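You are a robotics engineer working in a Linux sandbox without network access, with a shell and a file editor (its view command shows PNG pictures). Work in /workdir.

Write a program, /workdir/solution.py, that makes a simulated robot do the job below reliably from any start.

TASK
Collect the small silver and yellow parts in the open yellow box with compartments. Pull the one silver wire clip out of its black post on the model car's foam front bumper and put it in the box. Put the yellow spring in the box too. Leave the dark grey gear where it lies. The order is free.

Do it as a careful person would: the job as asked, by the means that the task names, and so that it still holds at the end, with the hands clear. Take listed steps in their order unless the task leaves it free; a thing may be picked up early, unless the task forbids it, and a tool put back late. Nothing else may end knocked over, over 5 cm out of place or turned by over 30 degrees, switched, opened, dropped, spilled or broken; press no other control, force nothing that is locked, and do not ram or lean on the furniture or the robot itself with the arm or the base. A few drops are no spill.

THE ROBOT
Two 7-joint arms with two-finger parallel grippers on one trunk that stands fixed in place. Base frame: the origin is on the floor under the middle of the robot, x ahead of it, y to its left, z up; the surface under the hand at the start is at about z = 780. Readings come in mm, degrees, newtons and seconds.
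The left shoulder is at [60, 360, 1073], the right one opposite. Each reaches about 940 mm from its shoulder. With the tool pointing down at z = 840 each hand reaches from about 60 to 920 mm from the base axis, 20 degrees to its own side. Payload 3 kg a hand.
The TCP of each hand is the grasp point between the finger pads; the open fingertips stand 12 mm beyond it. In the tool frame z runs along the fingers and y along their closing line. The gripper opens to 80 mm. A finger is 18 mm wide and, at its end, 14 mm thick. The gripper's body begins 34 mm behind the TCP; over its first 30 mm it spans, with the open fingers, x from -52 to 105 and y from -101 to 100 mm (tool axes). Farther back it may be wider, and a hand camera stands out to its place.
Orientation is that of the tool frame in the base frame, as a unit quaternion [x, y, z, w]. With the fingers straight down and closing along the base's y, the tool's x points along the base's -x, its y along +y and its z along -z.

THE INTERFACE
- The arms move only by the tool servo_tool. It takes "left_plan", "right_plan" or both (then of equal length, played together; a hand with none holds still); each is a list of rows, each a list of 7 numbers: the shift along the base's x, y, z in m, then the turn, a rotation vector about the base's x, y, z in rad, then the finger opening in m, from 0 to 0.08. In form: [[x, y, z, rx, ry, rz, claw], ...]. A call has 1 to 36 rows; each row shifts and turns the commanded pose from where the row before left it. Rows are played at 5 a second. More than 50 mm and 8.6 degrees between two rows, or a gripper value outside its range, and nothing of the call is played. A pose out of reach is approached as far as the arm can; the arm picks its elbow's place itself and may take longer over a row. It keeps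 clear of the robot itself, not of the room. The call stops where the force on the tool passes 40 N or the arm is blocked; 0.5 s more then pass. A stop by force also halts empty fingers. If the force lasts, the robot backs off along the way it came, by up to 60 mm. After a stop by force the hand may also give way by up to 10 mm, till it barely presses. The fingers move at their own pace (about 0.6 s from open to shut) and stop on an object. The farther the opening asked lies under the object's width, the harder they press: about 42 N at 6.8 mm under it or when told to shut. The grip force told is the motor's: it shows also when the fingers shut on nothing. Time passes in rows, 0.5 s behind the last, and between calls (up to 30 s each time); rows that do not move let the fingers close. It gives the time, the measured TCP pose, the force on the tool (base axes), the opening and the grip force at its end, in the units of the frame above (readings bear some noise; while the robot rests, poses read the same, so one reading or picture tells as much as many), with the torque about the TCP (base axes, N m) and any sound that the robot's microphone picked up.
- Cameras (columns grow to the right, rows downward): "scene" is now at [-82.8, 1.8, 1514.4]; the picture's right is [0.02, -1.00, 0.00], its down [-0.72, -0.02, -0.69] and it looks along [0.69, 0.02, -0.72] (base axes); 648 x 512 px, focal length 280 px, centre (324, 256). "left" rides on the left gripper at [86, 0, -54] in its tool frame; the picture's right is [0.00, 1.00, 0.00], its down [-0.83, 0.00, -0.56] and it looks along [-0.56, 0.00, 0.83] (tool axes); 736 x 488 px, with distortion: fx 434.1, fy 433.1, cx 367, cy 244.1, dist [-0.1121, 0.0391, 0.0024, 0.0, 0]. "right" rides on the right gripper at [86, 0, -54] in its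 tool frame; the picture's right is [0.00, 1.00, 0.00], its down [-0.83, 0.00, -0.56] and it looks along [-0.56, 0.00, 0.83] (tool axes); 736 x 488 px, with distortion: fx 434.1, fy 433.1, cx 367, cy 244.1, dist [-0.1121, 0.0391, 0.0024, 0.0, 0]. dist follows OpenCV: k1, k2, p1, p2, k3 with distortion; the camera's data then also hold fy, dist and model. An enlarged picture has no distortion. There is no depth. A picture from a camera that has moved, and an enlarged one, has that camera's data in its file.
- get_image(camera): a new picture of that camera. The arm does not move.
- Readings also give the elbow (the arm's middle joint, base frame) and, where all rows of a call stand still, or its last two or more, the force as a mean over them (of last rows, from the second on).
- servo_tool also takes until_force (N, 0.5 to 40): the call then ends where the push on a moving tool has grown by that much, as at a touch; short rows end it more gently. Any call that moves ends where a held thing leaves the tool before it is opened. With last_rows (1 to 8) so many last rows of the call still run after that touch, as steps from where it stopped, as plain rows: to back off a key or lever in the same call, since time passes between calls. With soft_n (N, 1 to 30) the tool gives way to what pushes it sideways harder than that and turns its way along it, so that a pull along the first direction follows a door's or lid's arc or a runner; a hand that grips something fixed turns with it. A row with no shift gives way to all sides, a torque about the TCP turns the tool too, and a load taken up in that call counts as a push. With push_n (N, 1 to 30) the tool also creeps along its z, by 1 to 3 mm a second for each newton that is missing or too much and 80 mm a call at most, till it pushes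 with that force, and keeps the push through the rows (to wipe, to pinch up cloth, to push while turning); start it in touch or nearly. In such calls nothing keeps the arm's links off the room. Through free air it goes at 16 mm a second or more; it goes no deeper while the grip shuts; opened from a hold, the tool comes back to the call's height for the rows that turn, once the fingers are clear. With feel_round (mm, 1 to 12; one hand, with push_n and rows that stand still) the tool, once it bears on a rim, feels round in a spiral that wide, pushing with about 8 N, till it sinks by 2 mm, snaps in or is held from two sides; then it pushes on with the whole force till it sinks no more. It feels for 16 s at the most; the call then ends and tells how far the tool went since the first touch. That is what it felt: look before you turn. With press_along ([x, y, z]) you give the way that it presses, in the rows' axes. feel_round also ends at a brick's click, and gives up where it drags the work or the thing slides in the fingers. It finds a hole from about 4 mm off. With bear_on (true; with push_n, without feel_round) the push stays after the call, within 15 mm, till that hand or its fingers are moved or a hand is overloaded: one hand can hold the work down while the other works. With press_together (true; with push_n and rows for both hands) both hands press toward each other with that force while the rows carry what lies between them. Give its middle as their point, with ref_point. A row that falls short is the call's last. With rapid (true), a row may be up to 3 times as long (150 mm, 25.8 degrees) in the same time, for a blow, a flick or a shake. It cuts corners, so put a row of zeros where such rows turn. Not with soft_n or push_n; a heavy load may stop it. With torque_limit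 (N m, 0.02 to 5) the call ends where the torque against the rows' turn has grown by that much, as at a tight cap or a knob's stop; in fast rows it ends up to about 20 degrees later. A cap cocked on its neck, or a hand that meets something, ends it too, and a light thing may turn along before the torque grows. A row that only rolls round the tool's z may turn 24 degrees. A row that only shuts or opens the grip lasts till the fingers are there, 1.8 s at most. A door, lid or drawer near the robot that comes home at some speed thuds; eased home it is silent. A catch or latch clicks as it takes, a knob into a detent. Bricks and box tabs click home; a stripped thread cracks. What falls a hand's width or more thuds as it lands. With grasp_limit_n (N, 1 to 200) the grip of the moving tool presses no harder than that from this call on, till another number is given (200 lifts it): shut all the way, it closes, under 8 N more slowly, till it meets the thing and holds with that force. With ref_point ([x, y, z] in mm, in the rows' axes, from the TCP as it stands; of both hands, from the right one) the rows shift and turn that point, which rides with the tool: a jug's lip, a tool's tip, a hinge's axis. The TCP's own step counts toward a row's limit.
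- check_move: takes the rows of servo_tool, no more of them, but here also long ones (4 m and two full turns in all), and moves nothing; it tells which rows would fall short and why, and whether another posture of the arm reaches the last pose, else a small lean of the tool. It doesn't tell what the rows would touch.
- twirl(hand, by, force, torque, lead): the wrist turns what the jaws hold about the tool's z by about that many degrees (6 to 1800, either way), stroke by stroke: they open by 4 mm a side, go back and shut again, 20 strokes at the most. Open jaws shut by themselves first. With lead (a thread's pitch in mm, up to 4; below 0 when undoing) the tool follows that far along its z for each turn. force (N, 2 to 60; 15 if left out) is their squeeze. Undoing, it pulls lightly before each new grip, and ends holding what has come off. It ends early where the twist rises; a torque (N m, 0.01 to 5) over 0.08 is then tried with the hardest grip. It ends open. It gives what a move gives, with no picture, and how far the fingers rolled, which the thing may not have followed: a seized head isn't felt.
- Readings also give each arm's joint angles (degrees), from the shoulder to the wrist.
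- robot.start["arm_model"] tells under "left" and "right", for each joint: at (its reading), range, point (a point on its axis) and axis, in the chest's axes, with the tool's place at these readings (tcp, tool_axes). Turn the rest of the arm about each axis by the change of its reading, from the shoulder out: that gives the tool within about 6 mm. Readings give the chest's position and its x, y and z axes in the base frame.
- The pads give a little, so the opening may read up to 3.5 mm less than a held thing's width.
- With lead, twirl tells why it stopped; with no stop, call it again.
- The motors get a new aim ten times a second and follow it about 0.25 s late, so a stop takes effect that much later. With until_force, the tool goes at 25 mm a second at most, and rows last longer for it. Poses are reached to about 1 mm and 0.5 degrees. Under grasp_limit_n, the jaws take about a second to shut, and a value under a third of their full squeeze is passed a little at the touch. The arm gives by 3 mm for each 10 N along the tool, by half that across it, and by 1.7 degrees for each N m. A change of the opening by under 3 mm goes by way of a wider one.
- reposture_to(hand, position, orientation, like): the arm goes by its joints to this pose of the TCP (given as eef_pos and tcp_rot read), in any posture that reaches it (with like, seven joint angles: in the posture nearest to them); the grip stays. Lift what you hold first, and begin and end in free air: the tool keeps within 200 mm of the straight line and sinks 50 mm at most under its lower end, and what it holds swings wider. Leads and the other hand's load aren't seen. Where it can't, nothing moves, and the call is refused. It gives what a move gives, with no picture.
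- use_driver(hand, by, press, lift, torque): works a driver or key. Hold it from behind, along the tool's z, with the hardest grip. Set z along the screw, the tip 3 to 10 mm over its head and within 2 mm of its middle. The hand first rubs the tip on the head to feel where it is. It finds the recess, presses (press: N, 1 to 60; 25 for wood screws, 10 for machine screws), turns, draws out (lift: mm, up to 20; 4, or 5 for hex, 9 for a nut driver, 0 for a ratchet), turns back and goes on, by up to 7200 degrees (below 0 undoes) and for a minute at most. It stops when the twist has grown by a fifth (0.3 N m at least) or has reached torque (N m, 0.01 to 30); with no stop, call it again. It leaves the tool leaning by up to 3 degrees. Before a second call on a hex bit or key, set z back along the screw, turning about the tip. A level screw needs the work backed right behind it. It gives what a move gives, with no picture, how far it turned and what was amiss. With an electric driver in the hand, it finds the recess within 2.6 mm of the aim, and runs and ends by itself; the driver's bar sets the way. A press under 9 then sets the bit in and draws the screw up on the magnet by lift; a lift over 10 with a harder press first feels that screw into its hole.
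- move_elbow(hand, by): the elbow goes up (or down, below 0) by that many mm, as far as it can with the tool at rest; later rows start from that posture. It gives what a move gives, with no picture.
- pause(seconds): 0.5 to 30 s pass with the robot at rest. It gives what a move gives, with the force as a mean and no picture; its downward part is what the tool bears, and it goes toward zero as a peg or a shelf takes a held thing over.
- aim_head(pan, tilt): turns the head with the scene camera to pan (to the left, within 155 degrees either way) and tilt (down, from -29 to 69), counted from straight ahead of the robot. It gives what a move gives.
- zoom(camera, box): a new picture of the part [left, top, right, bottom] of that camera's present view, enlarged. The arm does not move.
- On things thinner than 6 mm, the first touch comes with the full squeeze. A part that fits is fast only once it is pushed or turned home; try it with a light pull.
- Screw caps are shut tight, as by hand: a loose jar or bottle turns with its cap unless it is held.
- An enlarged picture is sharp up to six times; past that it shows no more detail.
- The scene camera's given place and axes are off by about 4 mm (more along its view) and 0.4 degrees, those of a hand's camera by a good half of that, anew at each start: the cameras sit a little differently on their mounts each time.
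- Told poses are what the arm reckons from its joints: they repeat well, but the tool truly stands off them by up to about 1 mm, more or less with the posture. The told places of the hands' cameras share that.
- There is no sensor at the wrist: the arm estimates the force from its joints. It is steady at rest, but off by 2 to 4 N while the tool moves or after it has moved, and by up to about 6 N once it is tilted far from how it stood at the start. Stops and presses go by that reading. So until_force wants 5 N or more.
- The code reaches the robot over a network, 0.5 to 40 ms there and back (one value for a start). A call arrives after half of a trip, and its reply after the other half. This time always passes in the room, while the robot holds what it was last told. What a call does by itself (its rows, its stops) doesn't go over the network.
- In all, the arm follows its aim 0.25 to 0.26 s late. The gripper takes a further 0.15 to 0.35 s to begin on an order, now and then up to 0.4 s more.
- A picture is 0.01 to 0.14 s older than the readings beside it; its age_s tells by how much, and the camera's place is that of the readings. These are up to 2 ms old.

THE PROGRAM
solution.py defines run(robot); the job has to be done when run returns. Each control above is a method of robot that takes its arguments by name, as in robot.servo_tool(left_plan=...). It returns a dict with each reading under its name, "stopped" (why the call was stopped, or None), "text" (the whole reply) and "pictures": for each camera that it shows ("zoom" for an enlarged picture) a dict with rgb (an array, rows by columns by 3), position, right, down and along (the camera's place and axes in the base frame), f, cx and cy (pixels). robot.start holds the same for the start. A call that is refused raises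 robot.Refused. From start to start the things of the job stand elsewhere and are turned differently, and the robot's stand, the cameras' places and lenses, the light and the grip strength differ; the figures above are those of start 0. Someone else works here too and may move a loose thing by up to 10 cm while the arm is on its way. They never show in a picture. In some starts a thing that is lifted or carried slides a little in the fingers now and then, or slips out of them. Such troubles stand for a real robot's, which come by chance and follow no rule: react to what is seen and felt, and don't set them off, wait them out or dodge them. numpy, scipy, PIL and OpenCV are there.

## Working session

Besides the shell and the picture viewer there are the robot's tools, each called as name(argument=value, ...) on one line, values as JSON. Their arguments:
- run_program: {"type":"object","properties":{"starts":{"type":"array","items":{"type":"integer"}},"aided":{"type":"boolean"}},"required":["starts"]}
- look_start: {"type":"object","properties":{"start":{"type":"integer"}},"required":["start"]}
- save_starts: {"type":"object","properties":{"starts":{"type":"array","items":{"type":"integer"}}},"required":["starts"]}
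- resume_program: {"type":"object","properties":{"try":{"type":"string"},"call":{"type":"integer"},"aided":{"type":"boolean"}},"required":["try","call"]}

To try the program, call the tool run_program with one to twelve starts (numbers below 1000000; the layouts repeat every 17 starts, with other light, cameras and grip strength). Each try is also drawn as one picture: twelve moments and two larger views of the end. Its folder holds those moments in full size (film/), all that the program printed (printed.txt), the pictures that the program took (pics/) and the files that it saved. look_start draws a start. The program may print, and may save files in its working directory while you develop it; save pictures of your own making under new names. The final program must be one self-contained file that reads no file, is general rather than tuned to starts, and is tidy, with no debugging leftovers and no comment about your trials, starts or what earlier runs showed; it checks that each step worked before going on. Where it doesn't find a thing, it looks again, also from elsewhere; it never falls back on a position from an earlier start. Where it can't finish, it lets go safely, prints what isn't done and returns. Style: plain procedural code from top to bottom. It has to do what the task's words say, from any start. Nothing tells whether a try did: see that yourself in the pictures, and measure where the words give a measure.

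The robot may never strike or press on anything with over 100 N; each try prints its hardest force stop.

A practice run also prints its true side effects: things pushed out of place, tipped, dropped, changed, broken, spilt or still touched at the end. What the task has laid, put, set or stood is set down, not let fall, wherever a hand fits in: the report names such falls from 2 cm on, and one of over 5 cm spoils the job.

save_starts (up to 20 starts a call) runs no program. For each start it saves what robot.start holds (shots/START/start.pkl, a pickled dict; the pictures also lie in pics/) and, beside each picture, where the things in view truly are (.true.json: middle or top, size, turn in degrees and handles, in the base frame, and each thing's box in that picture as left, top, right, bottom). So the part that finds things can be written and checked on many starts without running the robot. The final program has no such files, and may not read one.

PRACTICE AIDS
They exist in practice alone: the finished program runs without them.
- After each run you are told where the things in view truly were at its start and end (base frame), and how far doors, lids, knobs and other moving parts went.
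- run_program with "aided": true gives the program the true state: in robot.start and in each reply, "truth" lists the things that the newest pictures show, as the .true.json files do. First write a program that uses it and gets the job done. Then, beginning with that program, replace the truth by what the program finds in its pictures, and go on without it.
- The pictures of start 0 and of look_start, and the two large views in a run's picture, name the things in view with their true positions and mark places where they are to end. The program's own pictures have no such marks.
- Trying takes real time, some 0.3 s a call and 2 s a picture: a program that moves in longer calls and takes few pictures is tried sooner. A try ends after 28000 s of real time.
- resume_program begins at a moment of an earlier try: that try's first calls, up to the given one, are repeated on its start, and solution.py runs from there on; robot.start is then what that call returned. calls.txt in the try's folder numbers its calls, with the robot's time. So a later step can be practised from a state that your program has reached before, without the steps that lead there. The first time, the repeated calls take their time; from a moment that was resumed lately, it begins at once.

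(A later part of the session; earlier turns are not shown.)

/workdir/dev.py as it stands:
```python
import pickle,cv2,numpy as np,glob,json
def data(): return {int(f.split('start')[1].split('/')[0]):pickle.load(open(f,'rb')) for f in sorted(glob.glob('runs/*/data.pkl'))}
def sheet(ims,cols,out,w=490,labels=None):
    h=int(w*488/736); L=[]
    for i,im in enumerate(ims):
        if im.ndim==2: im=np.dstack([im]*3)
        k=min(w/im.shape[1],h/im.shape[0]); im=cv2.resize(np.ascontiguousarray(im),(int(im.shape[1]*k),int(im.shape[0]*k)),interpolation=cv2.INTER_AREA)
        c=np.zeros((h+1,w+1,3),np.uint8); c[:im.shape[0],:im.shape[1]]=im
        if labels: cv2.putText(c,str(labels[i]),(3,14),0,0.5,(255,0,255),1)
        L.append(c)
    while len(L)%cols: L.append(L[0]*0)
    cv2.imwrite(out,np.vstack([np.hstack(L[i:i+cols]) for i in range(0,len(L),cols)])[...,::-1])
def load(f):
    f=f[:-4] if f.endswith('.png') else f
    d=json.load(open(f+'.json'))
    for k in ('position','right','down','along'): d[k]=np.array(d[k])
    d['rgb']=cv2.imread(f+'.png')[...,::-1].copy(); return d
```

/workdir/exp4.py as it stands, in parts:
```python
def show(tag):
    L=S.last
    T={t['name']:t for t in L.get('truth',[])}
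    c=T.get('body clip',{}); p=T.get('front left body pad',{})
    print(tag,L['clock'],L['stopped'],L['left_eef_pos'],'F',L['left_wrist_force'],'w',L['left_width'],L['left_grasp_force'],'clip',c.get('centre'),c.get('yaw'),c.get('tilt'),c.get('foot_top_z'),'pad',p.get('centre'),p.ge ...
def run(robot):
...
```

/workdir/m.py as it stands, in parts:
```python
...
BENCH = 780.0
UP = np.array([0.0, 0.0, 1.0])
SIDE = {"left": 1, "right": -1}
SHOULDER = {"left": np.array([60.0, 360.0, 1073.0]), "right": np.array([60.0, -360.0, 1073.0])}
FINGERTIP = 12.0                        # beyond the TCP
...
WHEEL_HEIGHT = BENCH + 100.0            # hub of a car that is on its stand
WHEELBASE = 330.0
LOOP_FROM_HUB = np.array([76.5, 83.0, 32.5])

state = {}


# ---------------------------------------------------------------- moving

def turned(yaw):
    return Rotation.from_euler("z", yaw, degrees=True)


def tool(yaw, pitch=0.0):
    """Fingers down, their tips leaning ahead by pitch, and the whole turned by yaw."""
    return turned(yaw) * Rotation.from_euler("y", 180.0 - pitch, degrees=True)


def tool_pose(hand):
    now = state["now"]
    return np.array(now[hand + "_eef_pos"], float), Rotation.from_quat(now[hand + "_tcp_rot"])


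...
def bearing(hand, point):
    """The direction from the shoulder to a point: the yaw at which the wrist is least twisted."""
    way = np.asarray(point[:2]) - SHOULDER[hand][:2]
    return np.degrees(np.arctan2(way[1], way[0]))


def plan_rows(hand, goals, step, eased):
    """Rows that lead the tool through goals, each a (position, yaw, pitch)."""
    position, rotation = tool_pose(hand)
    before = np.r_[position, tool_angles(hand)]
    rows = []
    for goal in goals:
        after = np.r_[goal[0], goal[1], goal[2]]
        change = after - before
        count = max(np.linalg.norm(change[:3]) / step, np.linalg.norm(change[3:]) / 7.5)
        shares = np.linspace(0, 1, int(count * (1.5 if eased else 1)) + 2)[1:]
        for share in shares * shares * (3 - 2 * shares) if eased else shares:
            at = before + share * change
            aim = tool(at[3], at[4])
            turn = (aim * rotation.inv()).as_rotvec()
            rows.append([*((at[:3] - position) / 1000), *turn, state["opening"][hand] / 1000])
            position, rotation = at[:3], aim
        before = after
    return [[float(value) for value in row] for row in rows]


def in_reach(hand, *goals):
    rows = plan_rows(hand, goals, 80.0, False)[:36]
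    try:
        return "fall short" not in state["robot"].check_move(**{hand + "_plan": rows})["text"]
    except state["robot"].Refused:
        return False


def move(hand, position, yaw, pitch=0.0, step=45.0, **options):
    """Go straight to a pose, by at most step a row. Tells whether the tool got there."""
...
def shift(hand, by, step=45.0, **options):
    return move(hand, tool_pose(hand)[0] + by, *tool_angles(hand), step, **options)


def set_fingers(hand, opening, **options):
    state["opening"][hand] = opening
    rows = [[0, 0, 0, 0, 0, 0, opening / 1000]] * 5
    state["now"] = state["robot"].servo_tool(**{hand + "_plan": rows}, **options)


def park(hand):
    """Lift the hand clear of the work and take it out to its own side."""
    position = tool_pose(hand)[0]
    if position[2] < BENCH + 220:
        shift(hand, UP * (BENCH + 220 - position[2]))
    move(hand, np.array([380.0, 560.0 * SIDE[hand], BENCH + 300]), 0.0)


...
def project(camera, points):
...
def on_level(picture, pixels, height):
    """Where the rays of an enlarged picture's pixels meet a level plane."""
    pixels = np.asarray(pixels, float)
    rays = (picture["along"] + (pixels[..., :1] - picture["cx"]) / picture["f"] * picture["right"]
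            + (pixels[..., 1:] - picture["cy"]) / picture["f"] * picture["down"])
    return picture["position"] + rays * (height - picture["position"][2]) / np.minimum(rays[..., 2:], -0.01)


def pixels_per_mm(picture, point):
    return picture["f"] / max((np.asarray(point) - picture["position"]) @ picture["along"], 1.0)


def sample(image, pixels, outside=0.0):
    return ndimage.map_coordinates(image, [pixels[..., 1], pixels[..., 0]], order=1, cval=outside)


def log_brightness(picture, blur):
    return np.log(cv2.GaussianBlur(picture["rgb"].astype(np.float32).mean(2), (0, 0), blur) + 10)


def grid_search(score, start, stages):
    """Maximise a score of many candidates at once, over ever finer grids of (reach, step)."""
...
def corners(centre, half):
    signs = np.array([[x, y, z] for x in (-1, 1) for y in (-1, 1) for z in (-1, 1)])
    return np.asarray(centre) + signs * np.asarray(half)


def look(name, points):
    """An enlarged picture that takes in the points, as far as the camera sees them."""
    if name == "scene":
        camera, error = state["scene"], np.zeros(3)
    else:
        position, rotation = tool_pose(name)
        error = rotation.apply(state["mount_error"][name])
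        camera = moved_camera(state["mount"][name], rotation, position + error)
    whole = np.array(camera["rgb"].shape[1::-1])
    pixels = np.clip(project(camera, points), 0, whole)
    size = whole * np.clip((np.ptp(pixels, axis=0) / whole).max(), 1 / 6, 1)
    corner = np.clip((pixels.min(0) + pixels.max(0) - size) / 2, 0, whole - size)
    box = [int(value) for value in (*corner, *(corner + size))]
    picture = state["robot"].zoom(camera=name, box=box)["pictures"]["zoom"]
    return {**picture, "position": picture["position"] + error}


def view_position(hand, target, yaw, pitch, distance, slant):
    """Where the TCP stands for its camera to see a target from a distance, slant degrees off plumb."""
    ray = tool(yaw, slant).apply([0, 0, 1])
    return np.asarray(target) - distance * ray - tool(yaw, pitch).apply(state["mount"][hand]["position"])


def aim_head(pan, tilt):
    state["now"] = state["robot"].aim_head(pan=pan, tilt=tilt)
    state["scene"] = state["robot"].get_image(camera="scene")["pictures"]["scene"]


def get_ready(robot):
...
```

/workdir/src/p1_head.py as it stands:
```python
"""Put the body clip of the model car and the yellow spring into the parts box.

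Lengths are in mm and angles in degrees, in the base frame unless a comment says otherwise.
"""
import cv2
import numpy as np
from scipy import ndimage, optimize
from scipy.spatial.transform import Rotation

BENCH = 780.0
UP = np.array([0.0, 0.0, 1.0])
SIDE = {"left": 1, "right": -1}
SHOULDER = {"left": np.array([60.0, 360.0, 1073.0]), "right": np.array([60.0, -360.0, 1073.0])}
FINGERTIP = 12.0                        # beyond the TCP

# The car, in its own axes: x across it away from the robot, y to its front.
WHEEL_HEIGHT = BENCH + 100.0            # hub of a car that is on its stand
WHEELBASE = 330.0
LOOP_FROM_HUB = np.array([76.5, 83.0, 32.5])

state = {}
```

View /workdir/v/a.png

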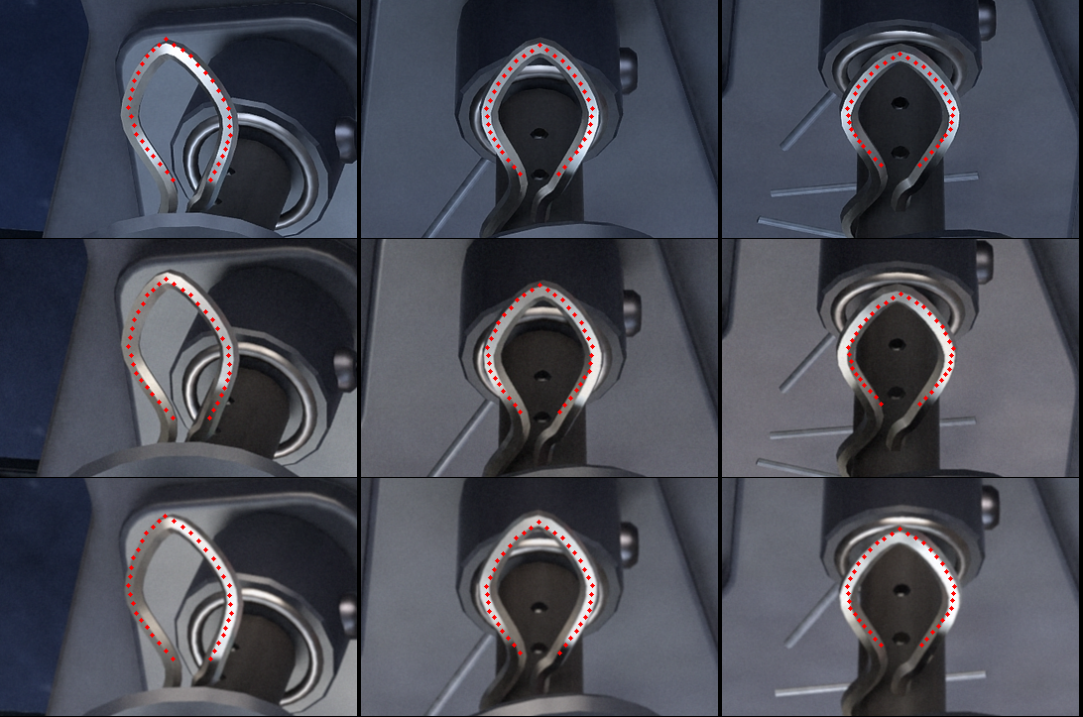

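```bash
cd /workdir; cat >> src/p1_head.py <<'EOF'
EOF
python3 - <<'EOF'
s=open('/workdir/src/p1_head.py').read()
s=s.replace('''LOOP_FROM_HUB = np.array([76.5, 83.0, 32.5])
''','''LOOP_FROM_HUB = np.array([76.5, 83.0, 32.5])
# One side of the clip's loop, from its tip to its neck, counted from the loop's middle.
HALF_LOOP = np.array([[-5.6, 0.0, -1.8], [-4.2, 1.9, -1.35], [-2.2, 3.45, -0.7], [0.0, 4.3, 0.0],
                      [2.2, 3.95, 0.7], [4.0, 2.9, 1.3], [6.0, 1.5, 1.9]])

# The box, in its own axes: x along its length.
BOX_HALF = np.array([80.0, 63.7])
BOX_FLOOR, BOX_RIM = BENCH + 3.0, BENCH + 31.0
DIVIDERS = np.array([[[-80, -1], [80, -1]], [[-47, -64], [-47, -1]], [[0, -64], [0, -1]],
                     [[-27.5, -1], [-27.5, 64]], [[25, -1], [25, 64]]])

SPRING_RADIUS, SPRING_LENGTH = 11.0, 45.0
''')
open('/workdir/src/p1_head.py','w').write(s)
EOF
cat > src/p4_find.py <<'EOF'


# ---------------------------------------------------------------- finding the car and its clip

def wheel_contrast(picture, light, hubs, yaw, white, black):
    """How evenly the rings of a white wheel stand out from the rings of its black tyre."""
    angles = np.radians(np.arange(0, 360, 20))
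    spokes = turned(yaw).apply(np.c_[0 * angles, np.cos(angles), np.sin(angles)])
    hubs = np.c_[hubs, np.full(len(hubs), WHEEL_HEIGHT)][:, None]
    rings = [sample(light, project(picture, hubs + radius * spokes), 4) for radius in (*white, *black)]
    contrast = np.mean(rings[:len(white)], 0) - np.max(rings[len(white):], 0)
    return contrast.mean(1) - 0.5 * contrast.std(1)


def fit_wheel(picture, guess, yaw, reach):
    """The hub of a wheel that is within reach of a guess, or None."""
    scale = pixels_per_mm(picture, [*guess[:2], WHEEL_HEIGHT])
    soft, sharp = log_brightness(picture, 2 * scale), log_brightness(picture, max(0.6 * scale, 0.5))
    hub, score = grid_search(lambda hubs: wheel_contrast(picture, soft, hubs, yaw, (24, 33, 41), (50, 54)),
                             guess[:2], [(reach, 2)])
    hub, _ = grid_search(lambda hubs: wheel_contrast(picture, sharp, hubs, yaw, (42.5,), (46.5,)), hub, [(5, 0.25)])
    return np.r_[hub, WHEEL_HEIGHT] if score > 0.4 else None


def find_car(picture):
    """The front hub and the yaw of the car, from the two wheels on its near side, or None."""
    light = log_brightness(picture, 1.0)
    places = np.stack(np.meshgrid(np.arange(450, 1000, 4.0), np.arange(-700, 700, 4.0), indexing="ij"), -1)
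    scores = np.max([[wheel_contrast(picture, light, row, yaw, (24, 33, 41), (50, 54)) for row in places]
                     for yaw in (-25, 0, 25)], 0)
    peaks = (scores == ndimage.maximum_filter(scores, 15)) & (scores > 0.3)
    wheels = list(zip(places[peaks], scores[peaks]))
    pairs = [(front_score + rear_score, *front, *rear) for front, front_score in wheels for rear, rear_score in wheels
             if front[1] - rear[1] > WHEELBASE / 2 and abs(np.linalg.norm(front - rear) - WHEELBASE) < 20]
    if not pairs:
        return None
    front, rear = np.reshape(max(pairs)[1:], (2, 2))
    yaw = np.degrees(np.arctan2(rear[0] - front[0], front[1] - rear[1]))
    front, rear = fit_wheel(picture, front, yaw, 8), fit_wheel(picture, rear, yaw, 8)
    if front is None or rear is None:
        return None
    return {"hub": front, "yaw": np.degrees(np.arctan2(rear[0] - front[0], front[1] - rear[1]))}


def along_line(points, count):
    """Points spread evenly along a broken line."""
    length = np.r_[0, np.cumsum(np.linalg.norm(np.diff(points, axis=0), axis=1))]
    return np.stack([np.interp(np.linspace(0, length[-1], count), length, axis) for axis in points.T], -1)


def wire_contrast(picture, wire, near):
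    """A function that tells how much brighter than its two sides the wire is, for many places of it."""
    scale = pixels_per_mm(picture, near)
    light = log_brightness(picture, 0.2 * scale)
    tangent = np.gradient(project(picture, near + wire), axis=0)
    across = tangent[:, ::-1] * [scale, -scale] / np.linalg.norm(tangent, axis=1, keepdims=True)

    def contrast(places):
        pixels = project(picture, places[:, None] + wire)
        left, right, *middle = [sample(light, pixels + across * by, 4) for by in (-1.15, 1.15, -0.3, 0.3)]
        middle = np.mean(middle, 0)
        return (np.tanh(2 * (middle - left)) + np.tanh(2 * (middle - right))).mean(1) / 2

    return contrast


def fit_loop(pictures, guess, yaw, reach):
    """The middle of the clip's loop, where its shape matches in all the pictures, or None."""
    wire = turned(yaw).apply(along_line(np.vstack([HALF_LOOP[:0:-1] * [1, -1, 1], HALF_LOOP]), 30))
    views = [wire_contrast(picture, wire, guess) for picture in pictures]
    loop, score = grid_search(lambda places: np.mean([view(places) for view in views], 0),
                              guess, [(reach, 0.6), (1.2, 0.15)])
    return loop if score > 0.3 else None


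# ---------------------------------------------------------------- finding the box and the spring

def yellowness(picture):
    red, green, blue = cv2.GaussianBlur(picture["rgb"].astype(np.float32), (0, 0), 0.8).transpose(2, 0, 1)
    return (np.minimum(red, green) - blue) / (np.maximum(red, green) + 20)


def disc(radius):
    return cv2.getStructuringElement(cv2.MORPH_ELLIPSE, (2 * max(int(round(radius)), 1) + 1,) * 2)


def patches(mask):
    """The pixels of each connected patch of a mask, the largest first."""
    labels, _ = ndimage.label(mask, np.ones((3, 3)))
    found = ndimage.value_indices(labels, ignore_value=0).values()
    return sorted((np.c_[columns, rows] for rows, columns in found), key=len, reverse=True)


def hull_mask(picture, pixels):
    mask = np.zeros(picture["rgb"].shape[:2], np.uint8)
    hull = cv2.convexHull(np.clip(pixels, -5000, 5000).astype(np.float32))
    return cv2.fillConvexPoly(mask, np.round(hull * 8).astype(np.int32), 1, shift=3)


def fit_outline(picture, mask, shape, guesses):
    """Move shape(pose) till its outline lies on the mask's. Gives the pose and the share that matches."""
    scale = pixels_per_mm(picture, shape(guesses[0]).mean(0))
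    distance = ndimage.distance_transform_edt(mask == 0) - ndimage.distance_transform_edt(mask)
    distance[[0, 1, -2, -1]] = distance[:, [0, 1, -2, -1]] = np.nan
    tolerance = scale + 1.0

    def misses(pose):
        hull = cv2.convexHull(project(picture, shape(pose)).astype(np.float32))[:, 0]
        miss = sample(distance, along_line(np.vstack([hull, hull[:1]]), 120), np.nan) / tolerance
        miss = miss[np.isfinite(miss)]
        return miss if len(miss) > 40 else np.array([50.0])

    fits = []
    for guess in guesses:
        simplex = np.vstack([guess, guess + 4 * np.eye(len(guess))])
        fits.append(optimize.minimize(lambda pose: np.log1p((2 * misses(pose)) ** 2).mean(), guess,
                                      method="Nelder-Mead", options={"initial_simplex": simplex, "xatol": 0.05}))
    pose = min(fits, key=lambda fit: fit.fun).x
    return pose, np.mean(np.abs(misses(pose)) < 1)


def in_base(box, points, height):
    """Points given in the box's axes, in the base frame."""
    points = np.asarray(points, float)
    cos, sin = np.cos(np.radians(box[2])), np.sin(np.radians(box[2]))
    flat = box[:2] + points @ np.array([[cos, sin], [-sin, cos]])
    return np.concatenate([flat, np.full_like(flat[..., :1], height)], -1)


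def in_box_axes(box, points):
    cos, sin = np.cos(np.radians(box[2])), np.sin(np.radians(box[2]))
    return (np.asarray(points)[..., :2] - box[:2]) @ np.array([[cos, -sin], [sin, cos]])


def box_shape(box):
    angles = np.radians(np.arange(7.5, 360, 15))
    ring = np.c_[np.cos(angles), np.sin(angles)]
    rim, foot = (np.sign(ring) * (BOX_HALF - inset - 8) + 8 * ring for inset in (0, 3.5))
    return np.vstack([in_base(box, rim, BOX_RIM - 0.5), in_base(box, foot, BENCH)])


def divider_edges(picture, box):
    """How sharply the tops of the short dividers show where a box so placed has them."""
    light = log_brightness(picture, 0.3 * pixels_per_mm(picture, [*box[:2], BOX_RIM]))
    tops = np.array([along_line(ends, 20)[3:-3] for ends in DIVIDERS[1:]])
    band = tops[..., None, :] + np.outer(np.linspace(-2.2, 2.2, 9), [1, 0])
    return np.ptp(sample(light, project(picture, in_base(box, band, BOX_RIM - 1))), axis=-1).mean()


def find_box(picture, guess=None):
    """The box's x, y and yaw, or None. With a guess, a part of the box in view is enough."""
    scale = pixels_per_mm(picture, on_level(picture, np.array(picture["rgb"].shape[1::-1]) / 2, BENCH))
    mask = cv2.morphologyEx((yellowness(picture) > 0.3).astype(np.uint8), cv2.MORPH_OPEN, disc(2.5 * scale))
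    for pixels in patches(mask)[:3]:
        solid = np.zeros_like(mask)
        solid[pixels[:, 1], pixels[:, 0]] = 1
        solid = ndimage.binary_fill_holes(cv2.morphologyEx(solid, cv2.MORPH_CLOSE, disc(4 * scale)))
        flat = on_level(picture, pixels[::7], (BENCH + BOX_RIM) / 2)[:, :2]
        middle, sides, angle = cv2.minAreaRect(flat.astype(np.float32))
        if not 80 < max(sides) < 280:
            continue
        guesses = [np.r_[middle, angle + turn] for turn in (0, 90)] if guess is None else [guess]
        box, match = fit_outline(picture, solid, box_shape, guesses)
        if match > 0.6:
            ways = [box, box + [0, 0, 180]] if guess is None else [box]
            return max(ways, key=lambda way: divider_edges(picture, way))
    return None


def spring_shape(pose, ground):
    """Points round the two ends of a spring that stands at (x, y) or lies at (x, y, yaw)."""
    angles = np.radians(np.arange(0, 360, 15))
    ends = np.array([[SPRING_RADIUS * np.cos(angle), SPRING_RADIUS * np.sin(angle), end * (SPRING_LENGTH / 2 - 0.5)]
                     for angle in angles for end in (-1, 1)])
    if len(pose) == 2:
        return ends + [*pose, ground + SPRING_LENGTH / 2]
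    return turned(pose[2]).apply(ends[:, ::-1]) + [*pose[:2], ground + SPRING_RADIUS]


def fit_springs(picture, mask, ground):
    """Each patch of a mask that has a spring's outline, as (match, pose), the best first."""
    scale = pixels_per_mm(picture, on_level(picture, np.array(picture["rgb"].shape[1::-1]) / 2, ground))
    found = []
    for pixels in patches(cv2.morphologyEx(mask.astype(np.uint8), cv2.MORPH_CLOSE, disc(2 * scale)))[:12]:
        solid = hull_mask(picture, pixels)
        middle = on_level(picture, np.argwhere(solid).mean(0)[::-1], ground + 17)
        if not 250 < solid.sum() / pixels_per_mm(picture, middle) ** 2 < 2000:
            continue
        fits = [fit_outline(picture, solid, lambda pose: spring_shape(pose, ground), guesses)
                for guesses in ([middle[:2]], [np.r_[middle[:2], yaw] for yaw in (0, 60, 120)])]
        pose, match = max(fits, key=lambda fit: fit[1] + 0.05 * (len(fit[0]) == 2))
        found.append((match, pose))
    return sorted(found, key=lambda fit: -fit[0])


def springs_on_bench(picture, box):
    """What looks like the spring outside the box, as (match, pose), the best first."""
    yellow = yellowness(picture)
    scale = pixels_per_mm(picture, on_level(picture, np.array(yellow.shape[::-1]) / 2, BENCH))
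    mask = yellow > np.interp(scale, (0.6, 2.0), (0.08, 0.22))
    if box is not None:
        mask &= cv2.dilate(hull_mask(picture, project(picture, box_shape(box))), disc(2 * scale + 1)) == 0
    return fit_springs(picture, mask, BENCH)
EOF
cat src/p1_head.py src/p2_motion.py src/p3_camera.py src/p4_find.py > m.py; cat > t1.py <<'EOF'
from dev import *
from m import *
import time
np.set_printoptions(precision=1,suppress=True)
D=data()
for s,d in D.items():
    T=d['T']; t=time.time()
    clip=np.array(T['body clip']['centre']);loop=clip+[-9.5,0,0.5];hub=loop-LOOP_FROM_HUB
    car=find_car(d['scene']); print(s,'car',car['hub']-hub,round(car['yaw'],2),round(time.time()-t,1))
    h=fit_wheel(d['wheel'],car['hub'],car['yaw'],40); print('  wheel',h-hub); t=time.time()
    l=fit_loop([d['clipA'],d['clipB'],d['clipC']],h+LOOP_FROM_HUB,0,(14,7,5)); print('  loop',l-loop,round(time.time()-t,1))
    tb=np.r_[T['parts tray']['centre'][:2],T['parts tray']['yaw']]
    def e(b): 
        if b is None: return None
        x=b-tb; x[2]=(x[2]+180)%360-180; return x
    t=time.time();b0=find_box(d['scene']); b=find_box(d['box']); print('  box',e(b0),e(b),e(find_box(d['box2'],b)),round(time.time()-t,1),divider_edges(d['box'],b),divider_edges(d['box'],b+[0,0,180]))
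    sp=np.array(T['shock spring']['centre'][:2])
    for k,bb in(('scene',b0),('spring',b),('spring2',b)):
        t=time.time();print('  ',k,[(round(float(m),2),p-np.r_[sp,0][:len(p)]) for m,p in springs_on_bench(d[k],bb)],round(time.time()-t,1))
EOF
python3 t1.py
```

```text
1 car [2.8 5.8 0. ] 0.13 2.1
  wheel [-1.2 -1.   0. ]
  loop [-0.7 -1.  -0.1] 0.6
  box [-1.2  6.9 -0.4] [-1.1 -1.2 -0.4] [-1.2 -0.7 -0.3] 0.4 0.68431455 0.081456974
   scene [(0.95, array([1.1, 3.3])), (0.53, array([299.9, 664.1,  33.1])), (0.46, array([ 559.8, -627.9,   89.4]))] 0.5
   spring [(1.0, array([-1. ,  0.1]))] 0.2
   spring2 [(1.0, array([-0.4,  0.4]))] 0.2
4 car [-3.  8.  0.] -0.13 1.5
  wheel [0.5 0.2 0. ]
  loop [ 1.2  0.1 -1.2] 0.6
  box [-9.8  3.7 -0.3] [-0.9  0.3 -0.2] [-0.8  1.2 -0.3] 0.3 0.77042156 0.08106904
   scene [(0.53, array([0.8, 3.1])), (0.4, array([279.9, 661.1,  41.5]))] 0.7
   spring [(0.98, array([-0.2, -0.7]))] 0.4
   spring2 [(1.0, array([ 0.1, -0.6]))] 0.3
9 car [-11.2   4.    0. ] 0.0 1.1
  wheel [-4.   0.2  0. ]
  loop [-2.4 -0.3  0.5] 0.8
  box [-11.4   5.2  -0.4] [-2.5 -0.5 -0.1] [-2.2  0.2 -0.6] 0.5 0.54993194 0.08627077
   scene [(0.82, array([-10.1,   3.9]))] 0.2
   spring [(0.92, array([-0.1,  1.1]))] 0.2
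   spring2 [(1.0, array([-0.1,  0.8]))] 0.2
```

```bash
cd /workdir; python3 - <<'EOF'
s=open('src/p1_head.py').read()
s=s.replace('''SPRING_RADIUS, SPRING_LENGTH = 11.0, 45.0
''','''SPRING_RADIUS, SPRING_LENGTH = 11.0, 45.0

CLIP_PITCH = 12.0                       # the fingertips lean in under the pad on the post
CLIP_GRIP = np.array([-5.0, 0.0, 6.5])  # the loop's middle, in tool axes
CLIP_SQUEEZE, SPRING_SQUEEZE = 10, 15   # N; a hard squeeze would roll the loop over
CARRY_HEIGHT = BENCH + 100.0
''')
open('src/p1_head.py','w').write(s)
s=open('src/p3_camera.py').read()
s=s.replace('''    else:
        position, rotation = tool_pose(name)
        error''','''    else:
        state["now"] = state["robot"].pause(seconds=0.5)
        position, rotation = tool_pose(name)
        error''')
open('src/p3_camera.py','w').write(s)
EOF
cat > src/p5_task.py <<'EOF'


# ---------------------------------------------------------------- keeping clear

def off_rectangle(points, low, high):
    return np.linalg.norm(np.maximum(np.maximum(low - points, points - high), 0), axis=-1)


def off_car(points):
    car = state["car"]
    if car is None:
        return np.inf
    local = turned(-car["yaw"]).apply(np.atleast_2d(points) - car["hub"])[:, :2]
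    return off_rectangle(local, np.array([-5, -420]), np.array([305, 150])).min()


def patch_of(x_from, x_to, half_width):
    """Points that cover a rectangle in the tool's x and y."""
    xs = np.linspace(x_from, x_to, int((x_to - x_from) / 3) + 2)
    ys = np.linspace(-half_width, half_width, int(half_width / 1.5) + 2)
    return np.array([[x, y, 0.0] for x in xs for y in ys])


def hand_fits(hand, position, yaw):
    """Whether a low, upright hand so placed clears the car and leaves the wrist room to turn."""
    body = np.vstack([patch_of(-52, 30, 101), patch_of(30, 105, 15)])
    twist = SIDE[hand] * (yaw - bearing(hand, position))
    return -150 < twist < 95 and off_car(position + tool(yaw).apply(body)) > 12


def travel(hand, position, yaw, pitch=0.0):
    """Up, across and down to a pose: low over the open bench, high near the car."""
    start = tool_pose(hand)[0]
    lowest = CARRY_HEIGHT if off_car(np.linspace(start, position, 20)) > 125 else BENCH + 220
    if start[2] < lowest - 3 and not shift(hand, UP * (lowest - start[2])):
        return False
    if position[2] < lowest - 3 and not move(hand, np.r_[position[:2], lowest], yaw, pitch):
        return False
    return move(hand, position, yaw, pitch)


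def gap(hand):
    return state["now"][hand + "_width"]


def push(hand):
    return np.array(state["now"][hand + "_wrist_force"], float)


# ---------------------------------------------------------------- the box

def bench_picture(middle=0.0):
    return look("scene", corners([530, middle, BENCH + 40], [290, 480, 40]))


def search_scene(finder):
    """Ask a finder in the head camera's view of the bench, then in its views to either side."""
    for pan, middle in ((0, 0), (25, 400), (-25, -400)):
        if abs(state["now"]["head pan, tilt"][0] - pan) > 3:
            aim_head(pan, 48)
        found = finder(bench_picture(middle))
        if found is not None:
            return found
    return None


FLOOR_GRID = np.stack(np.meshgrid(np.arange(-80, 80.1, 0.5), np.arange(-64, 64.1, 0.5), indexing="ij"), -1)


def wall_room(points):
    """How far points in the box's axes are from its walls and dividers."""
    room = (BOX_HALF - 5.5 - np.abs(points)).min(-1)
    for low, high in DIVIDERS:
        room = np.minimum(room, off_rectangle(points, low, high) - 1)
    return room


def floor_in_view(picture, box):
    """Which points of the box's floor no wall hides."""
    eye = in_box_axes(box, picture["position"])
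    pixels = project(picture, in_base(box, FLOOR_GRID, BOX_FLOOR))
    seen = sample(np.ones(picture["rgb"].shape[:2]), pixels) > 0.99
    for rise in np.arange(0, BOX_RIM - BOX_FLOOR + 0.1, 1.0):
        points = FLOOR_GRID + (eye - FLOOR_GRID) * rise / (picture["position"][2] - BOX_FLOOR)
        seen &= wall_room(points) > 0.8
    return seen


def things_on_floor(picture, box):
    """Where the floor of the box shows anything but its own yellow."""
    pixels = project(picture, in_base(box, FLOOR_GRID, BOX_FLOOR + 2))
    seen = floor_in_view(picture, box)
    odd = np.zeros_like(seen)
    for image, step in ((yellowness(picture), 0.13), (log_brightness(picture, 0.8), 0.22)):
        floor = sample(image, pixels).astype(np.float32)
        floor[~seen] = ndimage.maximum_filter(np.where(seen, floor, -9), 17)[~seen]
        odd |= cv2.morphologyEx(floor, cv2.MORPH_BLACKHAT, disc(9)) > step
    things = np.zeros_like(seen)
    for patch in patches(odd & seen):
        things[patch[:, 1], patch[:, 0]] = len(patch) >= 16
    return things


def look_into_box(hand):
    """Look down into the box. Gives its pose and the picture, or None."""
    for attempt in range(5):
        box = state["box"]
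        if box is None or attempt > 0:
            if box is not None:
                park(hand)
            box = search_scene(find_box)
            if box is None:
                continue
        target = np.r_[box[:2], BOX_FLOOR]
        yaw = bearing(hand, target)
        for pitch, slant in ((-28, 2), (-15, 8), (0, 22)):
            position = view_position(hand, target, yaw, pitch, 290 + 20 * attempt, slant)
            if in_reach(hand, (position, yaw, pitch)):
                break
        travel(hand, position, yaw, pitch)
        picture = look(hand, corners(target + 15 * UP, [105, 105, 15]))
        state["box"] = find_box(picture)
        if state["box"] is not None and np.linalg.norm(state["box"][:2] - box[:2]) < 40:
            state["filled"] = things_on_floor(picture, state["box"])
            return picture
    return None


def plan_spot(hand, load):
    """The lowest release that fits in the box, as (position in the box's axes, yaw, height of the TCP)."""
    box = state["box"]
    walls = wall_room(FLOOR_GRID)
    taken = np.minimum(walls, 0.5 * ndimage.distance_transform_edt(~state["filled"]))
    spots = FLOOR_GRID[::3, ::3][taken[::3, ::3] > 8]
    half = load["release"] / 2 + 14

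    def room(field, points, turn):
        cells = (spots[:, None] + tool(turn).apply(points)[:, :2] - FLOOR_GRID[0, 0]) / 0.5
        return ndimage.map_coordinates(field, [cells[..., 0], cells[..., 1]], order=1, cval=-9).min(1)

    for fall, margin in ((0, 3), (5, 2.5), (12, 2), (24, 1)):
        tips = load["tips"] + fall
        depth = BOX_RIM - BOX_FLOOR - tips
        options = []
        for turn in (0, 90, 180, 270):
            clear = room(taken if fall < 24 else walls, load["outline"], turn)
            if depth > -2:
                clear = np.minimum(clear, room(walls, patch_of(-10, 10, half + 0.75 * max(depth - 18, 0)), turn))
            if tips < 7:
                clear = np.minimum(clear, room(taken, patch_of(-9, 9, half), turn))
            for best in np.argsort(-clear)[:1]:
                position = in_base(box, spots[best], BOX_FLOOR + tips + FINGERTIP)
                easy = bearing(hand, position) - 30 * SIDE[hand]
                yaw = easy + (box[2] + turn - easy + 180) % 360 - 180
                if clear[best] >= margin and hand_fits(hand, position, yaw):
                    options.append((min(clear[best], 8) - abs(yaw - easy) / 60, position, yaw))
        for _, position, yaw in sorted(options, key=lambda option: -option[0]):
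            if in_reach(hand, (np.r_[position[:2], CARRY_HEIGHT], yaw, 0), (position, yaw, 0)):
                return position, yaw
    return None


def put_in_box(hand, load):
    """Carry what the hand holds to a free place in the box and set it down. Gives the place, or None."""
    for attempt in range(4):
        if attempt > 0 and look_into_box(hand) is None:
            return None
        plan = plan_spot(hand, load)
        if plan is None:
            continue
        position, yaw = plan
        travel(hand, np.r_[position[:2], CARRY_HEIGHT], yaw)
        if gap(hand) < load["least"]:
            return None
        box = state["box"]
        seen = find_box(look(hand, corners([*box[:2], BOX_RIM], [110, 110, 15])), box)
        if seen is None or np.abs(seen - box).max() > 6:
            continue
        state["box"] = seen
        position = in_base(seen, in_box_axes(box, position), position[2])
        move(hand, position + 32 * UP, yaw, step=20)
        move(hand, position - load["feel"] * UP, yaw, step=4, until_force=6)
        if gap(hand) < load["least"]:
            return None
        if tool_pose(hand)[0][2] < position[2] + 12:
            set_fingers(hand, load["release"])
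            shift(hand, UP * (CARRY_HEIGHT - tool_pose(hand)[0][2]), 15)
            return position
        shift(hand, UP * (CARRY_HEIGHT - tool_pose(hand)[0][2]), 15)
    return None


# ---------------------------------------------------------------- the clip

def locate_clip(hand):
    """Find the clip on its post from several sides. Gives the middle of its loop, or None."""
    car = state["car"]
    yaw, axes = car["yaw"], turned(car["yaw"])
    travel(hand, view_position(hand, car["hub"] + axes.apply([0, 30, 0]), yaw, CLIP_PITCH, 280, 50), yaw, CLIP_PITCH)
    hub = fit_wheel(look(hand, corners(car["hub"], [30, 90, 80])), car["hub"], yaw, 40)
    if hub is None:
        return None
    car["hub"] = hub
    guess = hub + axes.apply(LOOP_FROM_HUB - [6, 0, 0])
    grasp = guess - tool(yaw, CLIP_PITCH).apply(CLIP_GRIP)
    set_fingers(hand, 24)
    pictures = []
    for offset in ([-15, -60, 75], [-15, 60, 75], [-6, 0, 36]):
        if move(hand, grasp + axes.apply(offset), yaw, CLIP_PITCH):
            pictures.append(look(hand, corners(guess, [18, 12, 10])))
    return fit_loop(pictures, guess, yaw, (13, 7, 5)) if len(pictures) > 1 else None


def pull_clip(hand, loop):
    """Pinch the loop lightly from both sides and draw the clip out along its leg."""
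    yaw = state["car"]["yaw"]
    axes, grip = turned(yaw), tool(yaw, CLIP_PITCH)
    grasp = loop - grip.apply(CLIP_GRIP)
    back = grip.apply([0, 0, -32])
    move(hand, grasp + back, yaw, CLIP_PITCH)
    holding = move(hand, grasp, yaw, CLIP_PITCH, 5, until_force=8)
    if holding:
        set_fingers(hand, 0, grasp_limit_n=CLIP_SQUEEZE)
        at_rest = push(hand)
    for _ in range(4):
        holding = holding and 6.5 < gap(hand) < 11 and np.linalg.norm(push(hand) - at_rest) < 6
        if holding:
            shift(hand, axes.apply([-8.5, 0, 0]), 3)
    if holding and gap(hand) > 0.4 and np.linalg.norm(push(hand) - at_rest) < 6:
        shift(hand, axes.apply([-15, 12, 15]), 10)
        shift(hand, axes.apply([-165, 0, 0]), 35)
        return True
    set_fingers(hand, 20)
    shift(hand, 2 * back, 10)
    return False


def collect_clip():
    hand = "left"
    state["car"] = search_scene(find_car)
    if state["car"] is None or look_into_box(hand) is None:
        return False
    loop = locate_clip(hand)
    if loop is None or not pull_clip(hand, loop):
        return False
    load = {"outline": patch_of(-31, 0, 6), "tips": 2, "feel": 0, "release": 15, "least": 0.4}
    spot = put_in_box(hand, load)
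    look_into_box(hand)
    return spot is not None


# ---------------------------------------------------------------- the spring

def find_spring_in_scene(picture):
    box = find_box(picture)
    for _, pose in springs_on_bench(picture, box)[:5]:
        close = springs_on_bench(look("scene", corners([*pose[:2], BENCH + 20], 40)), box)
        for match, seen in close:
            if match > 0.7 and np.linalg.norm(seen[:2] - pose[:2]) < 25:
                return seen
    return None


def spring_grasp(hand, pose):
    """Where and how to take the spring: the fingers across it, clear of the box and the car."""
    standing = len(pose) == 2
    position = np.r_[pose[:2], BENCH + FINGERTIP + (31 if standing else 3)]
    easy = bearing(hand, position)
    turns = np.arange(-90, 91, 15) if standing else (pose[2] - easy + 90) % 180 - 90 + np.array([0, -180, 180])
    for yaw in easy + np.array(sorted(turns, key=abs)):
        fingers = in_box_axes(state["box"], position + tool(yaw).apply(patch_of(-9, 9, 34)))
        if hand_fits(hand, position, yaw) and off_rectangle(fingers, -BOX_HALF, BOX_HALF).min() > 3:
            return position, yaw
    return None


def pick_spring(hand, pose):
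    """Come down on the spring, looking again at each stage, and lift it. Gives its pose, or None."""
    set_fingers(hand, 40)
    for height in (150, 75, 75, 75):
        grasp = spring_grasp(hand, pose)
        if grasp is None:
            return None
        position, yaw = grasp
        travel(hand, np.r_[position[:2], BENCH + height], yaw)
        seen = springs_on_bench(look(hand, corners([*pose[:2], BENCH + 20], [height * 0.6] * 2 + [25])), state["box"])
        if not seen or seen[0][0] < 0.7:
            return None
        before, pose = pose, seen[0][1]
        if height < 100 and len(pose) == len(before) and np.abs(pose[:2] - before[:2]).max() < 4:
            break
    else:
        return None
    position = np.r_[pose[:2], position[2]]
    if move(hand, position, yaw, step=5, until_force=6):
        set_fingers(hand, 0, grasp_limit_n=SPRING_SQUEEZE)
    if not 15 < gap(hand) < 27:
        set_fingers(hand, 40)
        pose = None
    shift(hand, UP * (CARRY_HEIGHT - tool_pose(hand)[0][2]), 20)
    return pose


def collect_spring():
    park("left")
    pose = search_scene(find_spring_in_scene)
    if pose is None:
        return False
    hand = min(SIDE, key=lambda name: max(np.linalg.norm(SHOULDER[name][:2] - at[:2]) for at in (pose, state["box"])))
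    pose = pick_spring(hand, pose)
    if pose is None:
        return False
    load = {"outline": patch_of(-11, 11, 11), "tips": 31, "feel": 3, "release": 34, "least": 15}
    spot = put_in_box(hand, load)
    look_into_box(hand)
    park(hand)
    return spot is not None


def run(robot):
    get_ready(robot)
    state.update(car=None, box=None)
    print("clip", collect_clip())
    print("spring", collect_spring())
EOF
cat > shim.py <<'EOF'


# ---- practice-only logging
import pickle as _pk, time as _time
np.set_printoptions(precision=1, suppress=True, linewidth=200)
_LOG = open('log.txt', 'w'); _N = [0]; _T = {}
def _p(*a): print(*a, file=_LOG, flush=True)
class _Spy:
    def __init__(s, r): s.r = r; s.start = r.start; s.Refused = r.Refused; s.note(r.start)
    def note(s, out):
        for t in out.get('truth', []) or []:
            if t['name'] in ('body clip', 'shock spring', 'parts tray', 'model race car', 'front left body pad', 'pinion gear'):
                v = (t['centre'], t.get('yaw'), t.get('tilt'), t.get('foot_top_z'))
                _T[t['name']] = v
    def __getattr__(s, n):
        def f(**k):
            old = dict(_T)
            out = getattr(s.r, n)(**k); _N[0] += 1; s.note(out)
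            if n == 'servo_tool':
                h = 'left' if 'left_plan' in k else 'right'
                _p(f"#{_N[0]} t{out['clock']} {h[0]} n{len(k[h+'_plan'])}", out[h+'_eef_pos'], 'F', out[h+'_wrist_force'], 'w', out[h+'_width'], out[h+'_grasp_force'], 'q7', out[h+'_joint angles'][6], out['stopped'] or '', [l for l in out['text'].split('\n') if 'sound' in l or 'heard' in l or 'short' in l] or '', {a: b for a, b in _T.items() if old.get(a) != b} or '')
            if n == 'check_move' and 'short' in out['text']: _p('  check', out['text'])
            return out
        return f
def _wrap(name, show=True):
    fn = globals()[name]
    def w(*a, **k):
        t = _time.time(); r = fn(*a, **k)
        _p(' ', name, '->', 'pic' if isinstance(r, dict) and 'rgb' in r else r, f'{_time.time()-t:.1f}s'); return r
    globals()[name] = w
for _n in ('find_car', 'fit_wheel', 'fit_loop', 'find_box', 'springs_on_bench', 'plan_spot', 'put_in_box', 'pull_clip', 'pick_spring', 'look_into_box') + tuple(globals().get('_MORE', ())):
    if _n in globals(): _wrap(_n)
_look = look
def look(name, points):
    p = _look(name, points); _p('  look', name, _N[0])
    q = dict(p); q['rgb'] = cv2.imencode('.jpg', p['rgb'][..., ::-1], [1, 97])[1]; q['box'] = state.get('box'); q['T'] = dict(_T); q['name'] = name
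    q['tool'] = None if name == 'scene' else (tool_pose(name)[0], tool_pose(name)[1].as_quat(), gap(name))
    _pk.dump(q, open(f'look{_N[0]:03d}.pkl', 'wb')); return p
_run = run
def run(robot):
    _run(_Spy(robot)); _p('END', _T)
EOF
cat > build.sh <<'EOF'
#!/bin/bash
cat src/p*.py > m.py
if [ "$1" = final ]; then cp m.py solution.py; else cat m.py shim.py > solution.py; fi
python3 -c "import m"
EOF
chmod +x build.sh; ./build.sh; python3 - <<'EOF'
from dev import *
from m import *
import time
D=data(); ims=[]
for s,d in D.items():
    b=find_box(d['box']); t=time.time(); f=things_on_floor(d['box'],b); print(time.time()-t)
    uv=project(d['box'],in_base(b,FLOOR_GRID,BOX_FLOOR+2)).astype(np.float32); im=cv2.remap(d['box']['rgb'],uv[...,0],uv[...,1],1)
    o=im.copy(); o[~floor_in_view(d['box'],b)]//=2; o[f]=(255,0,0); ims.append(np.hstack([im,o]))
cv2.imwrite('v/a.png',np.hstack(ims)[...,::-1])
EOF
```

```text
0.7295000553131104
0.7150256633758545
0.729691743850708
```

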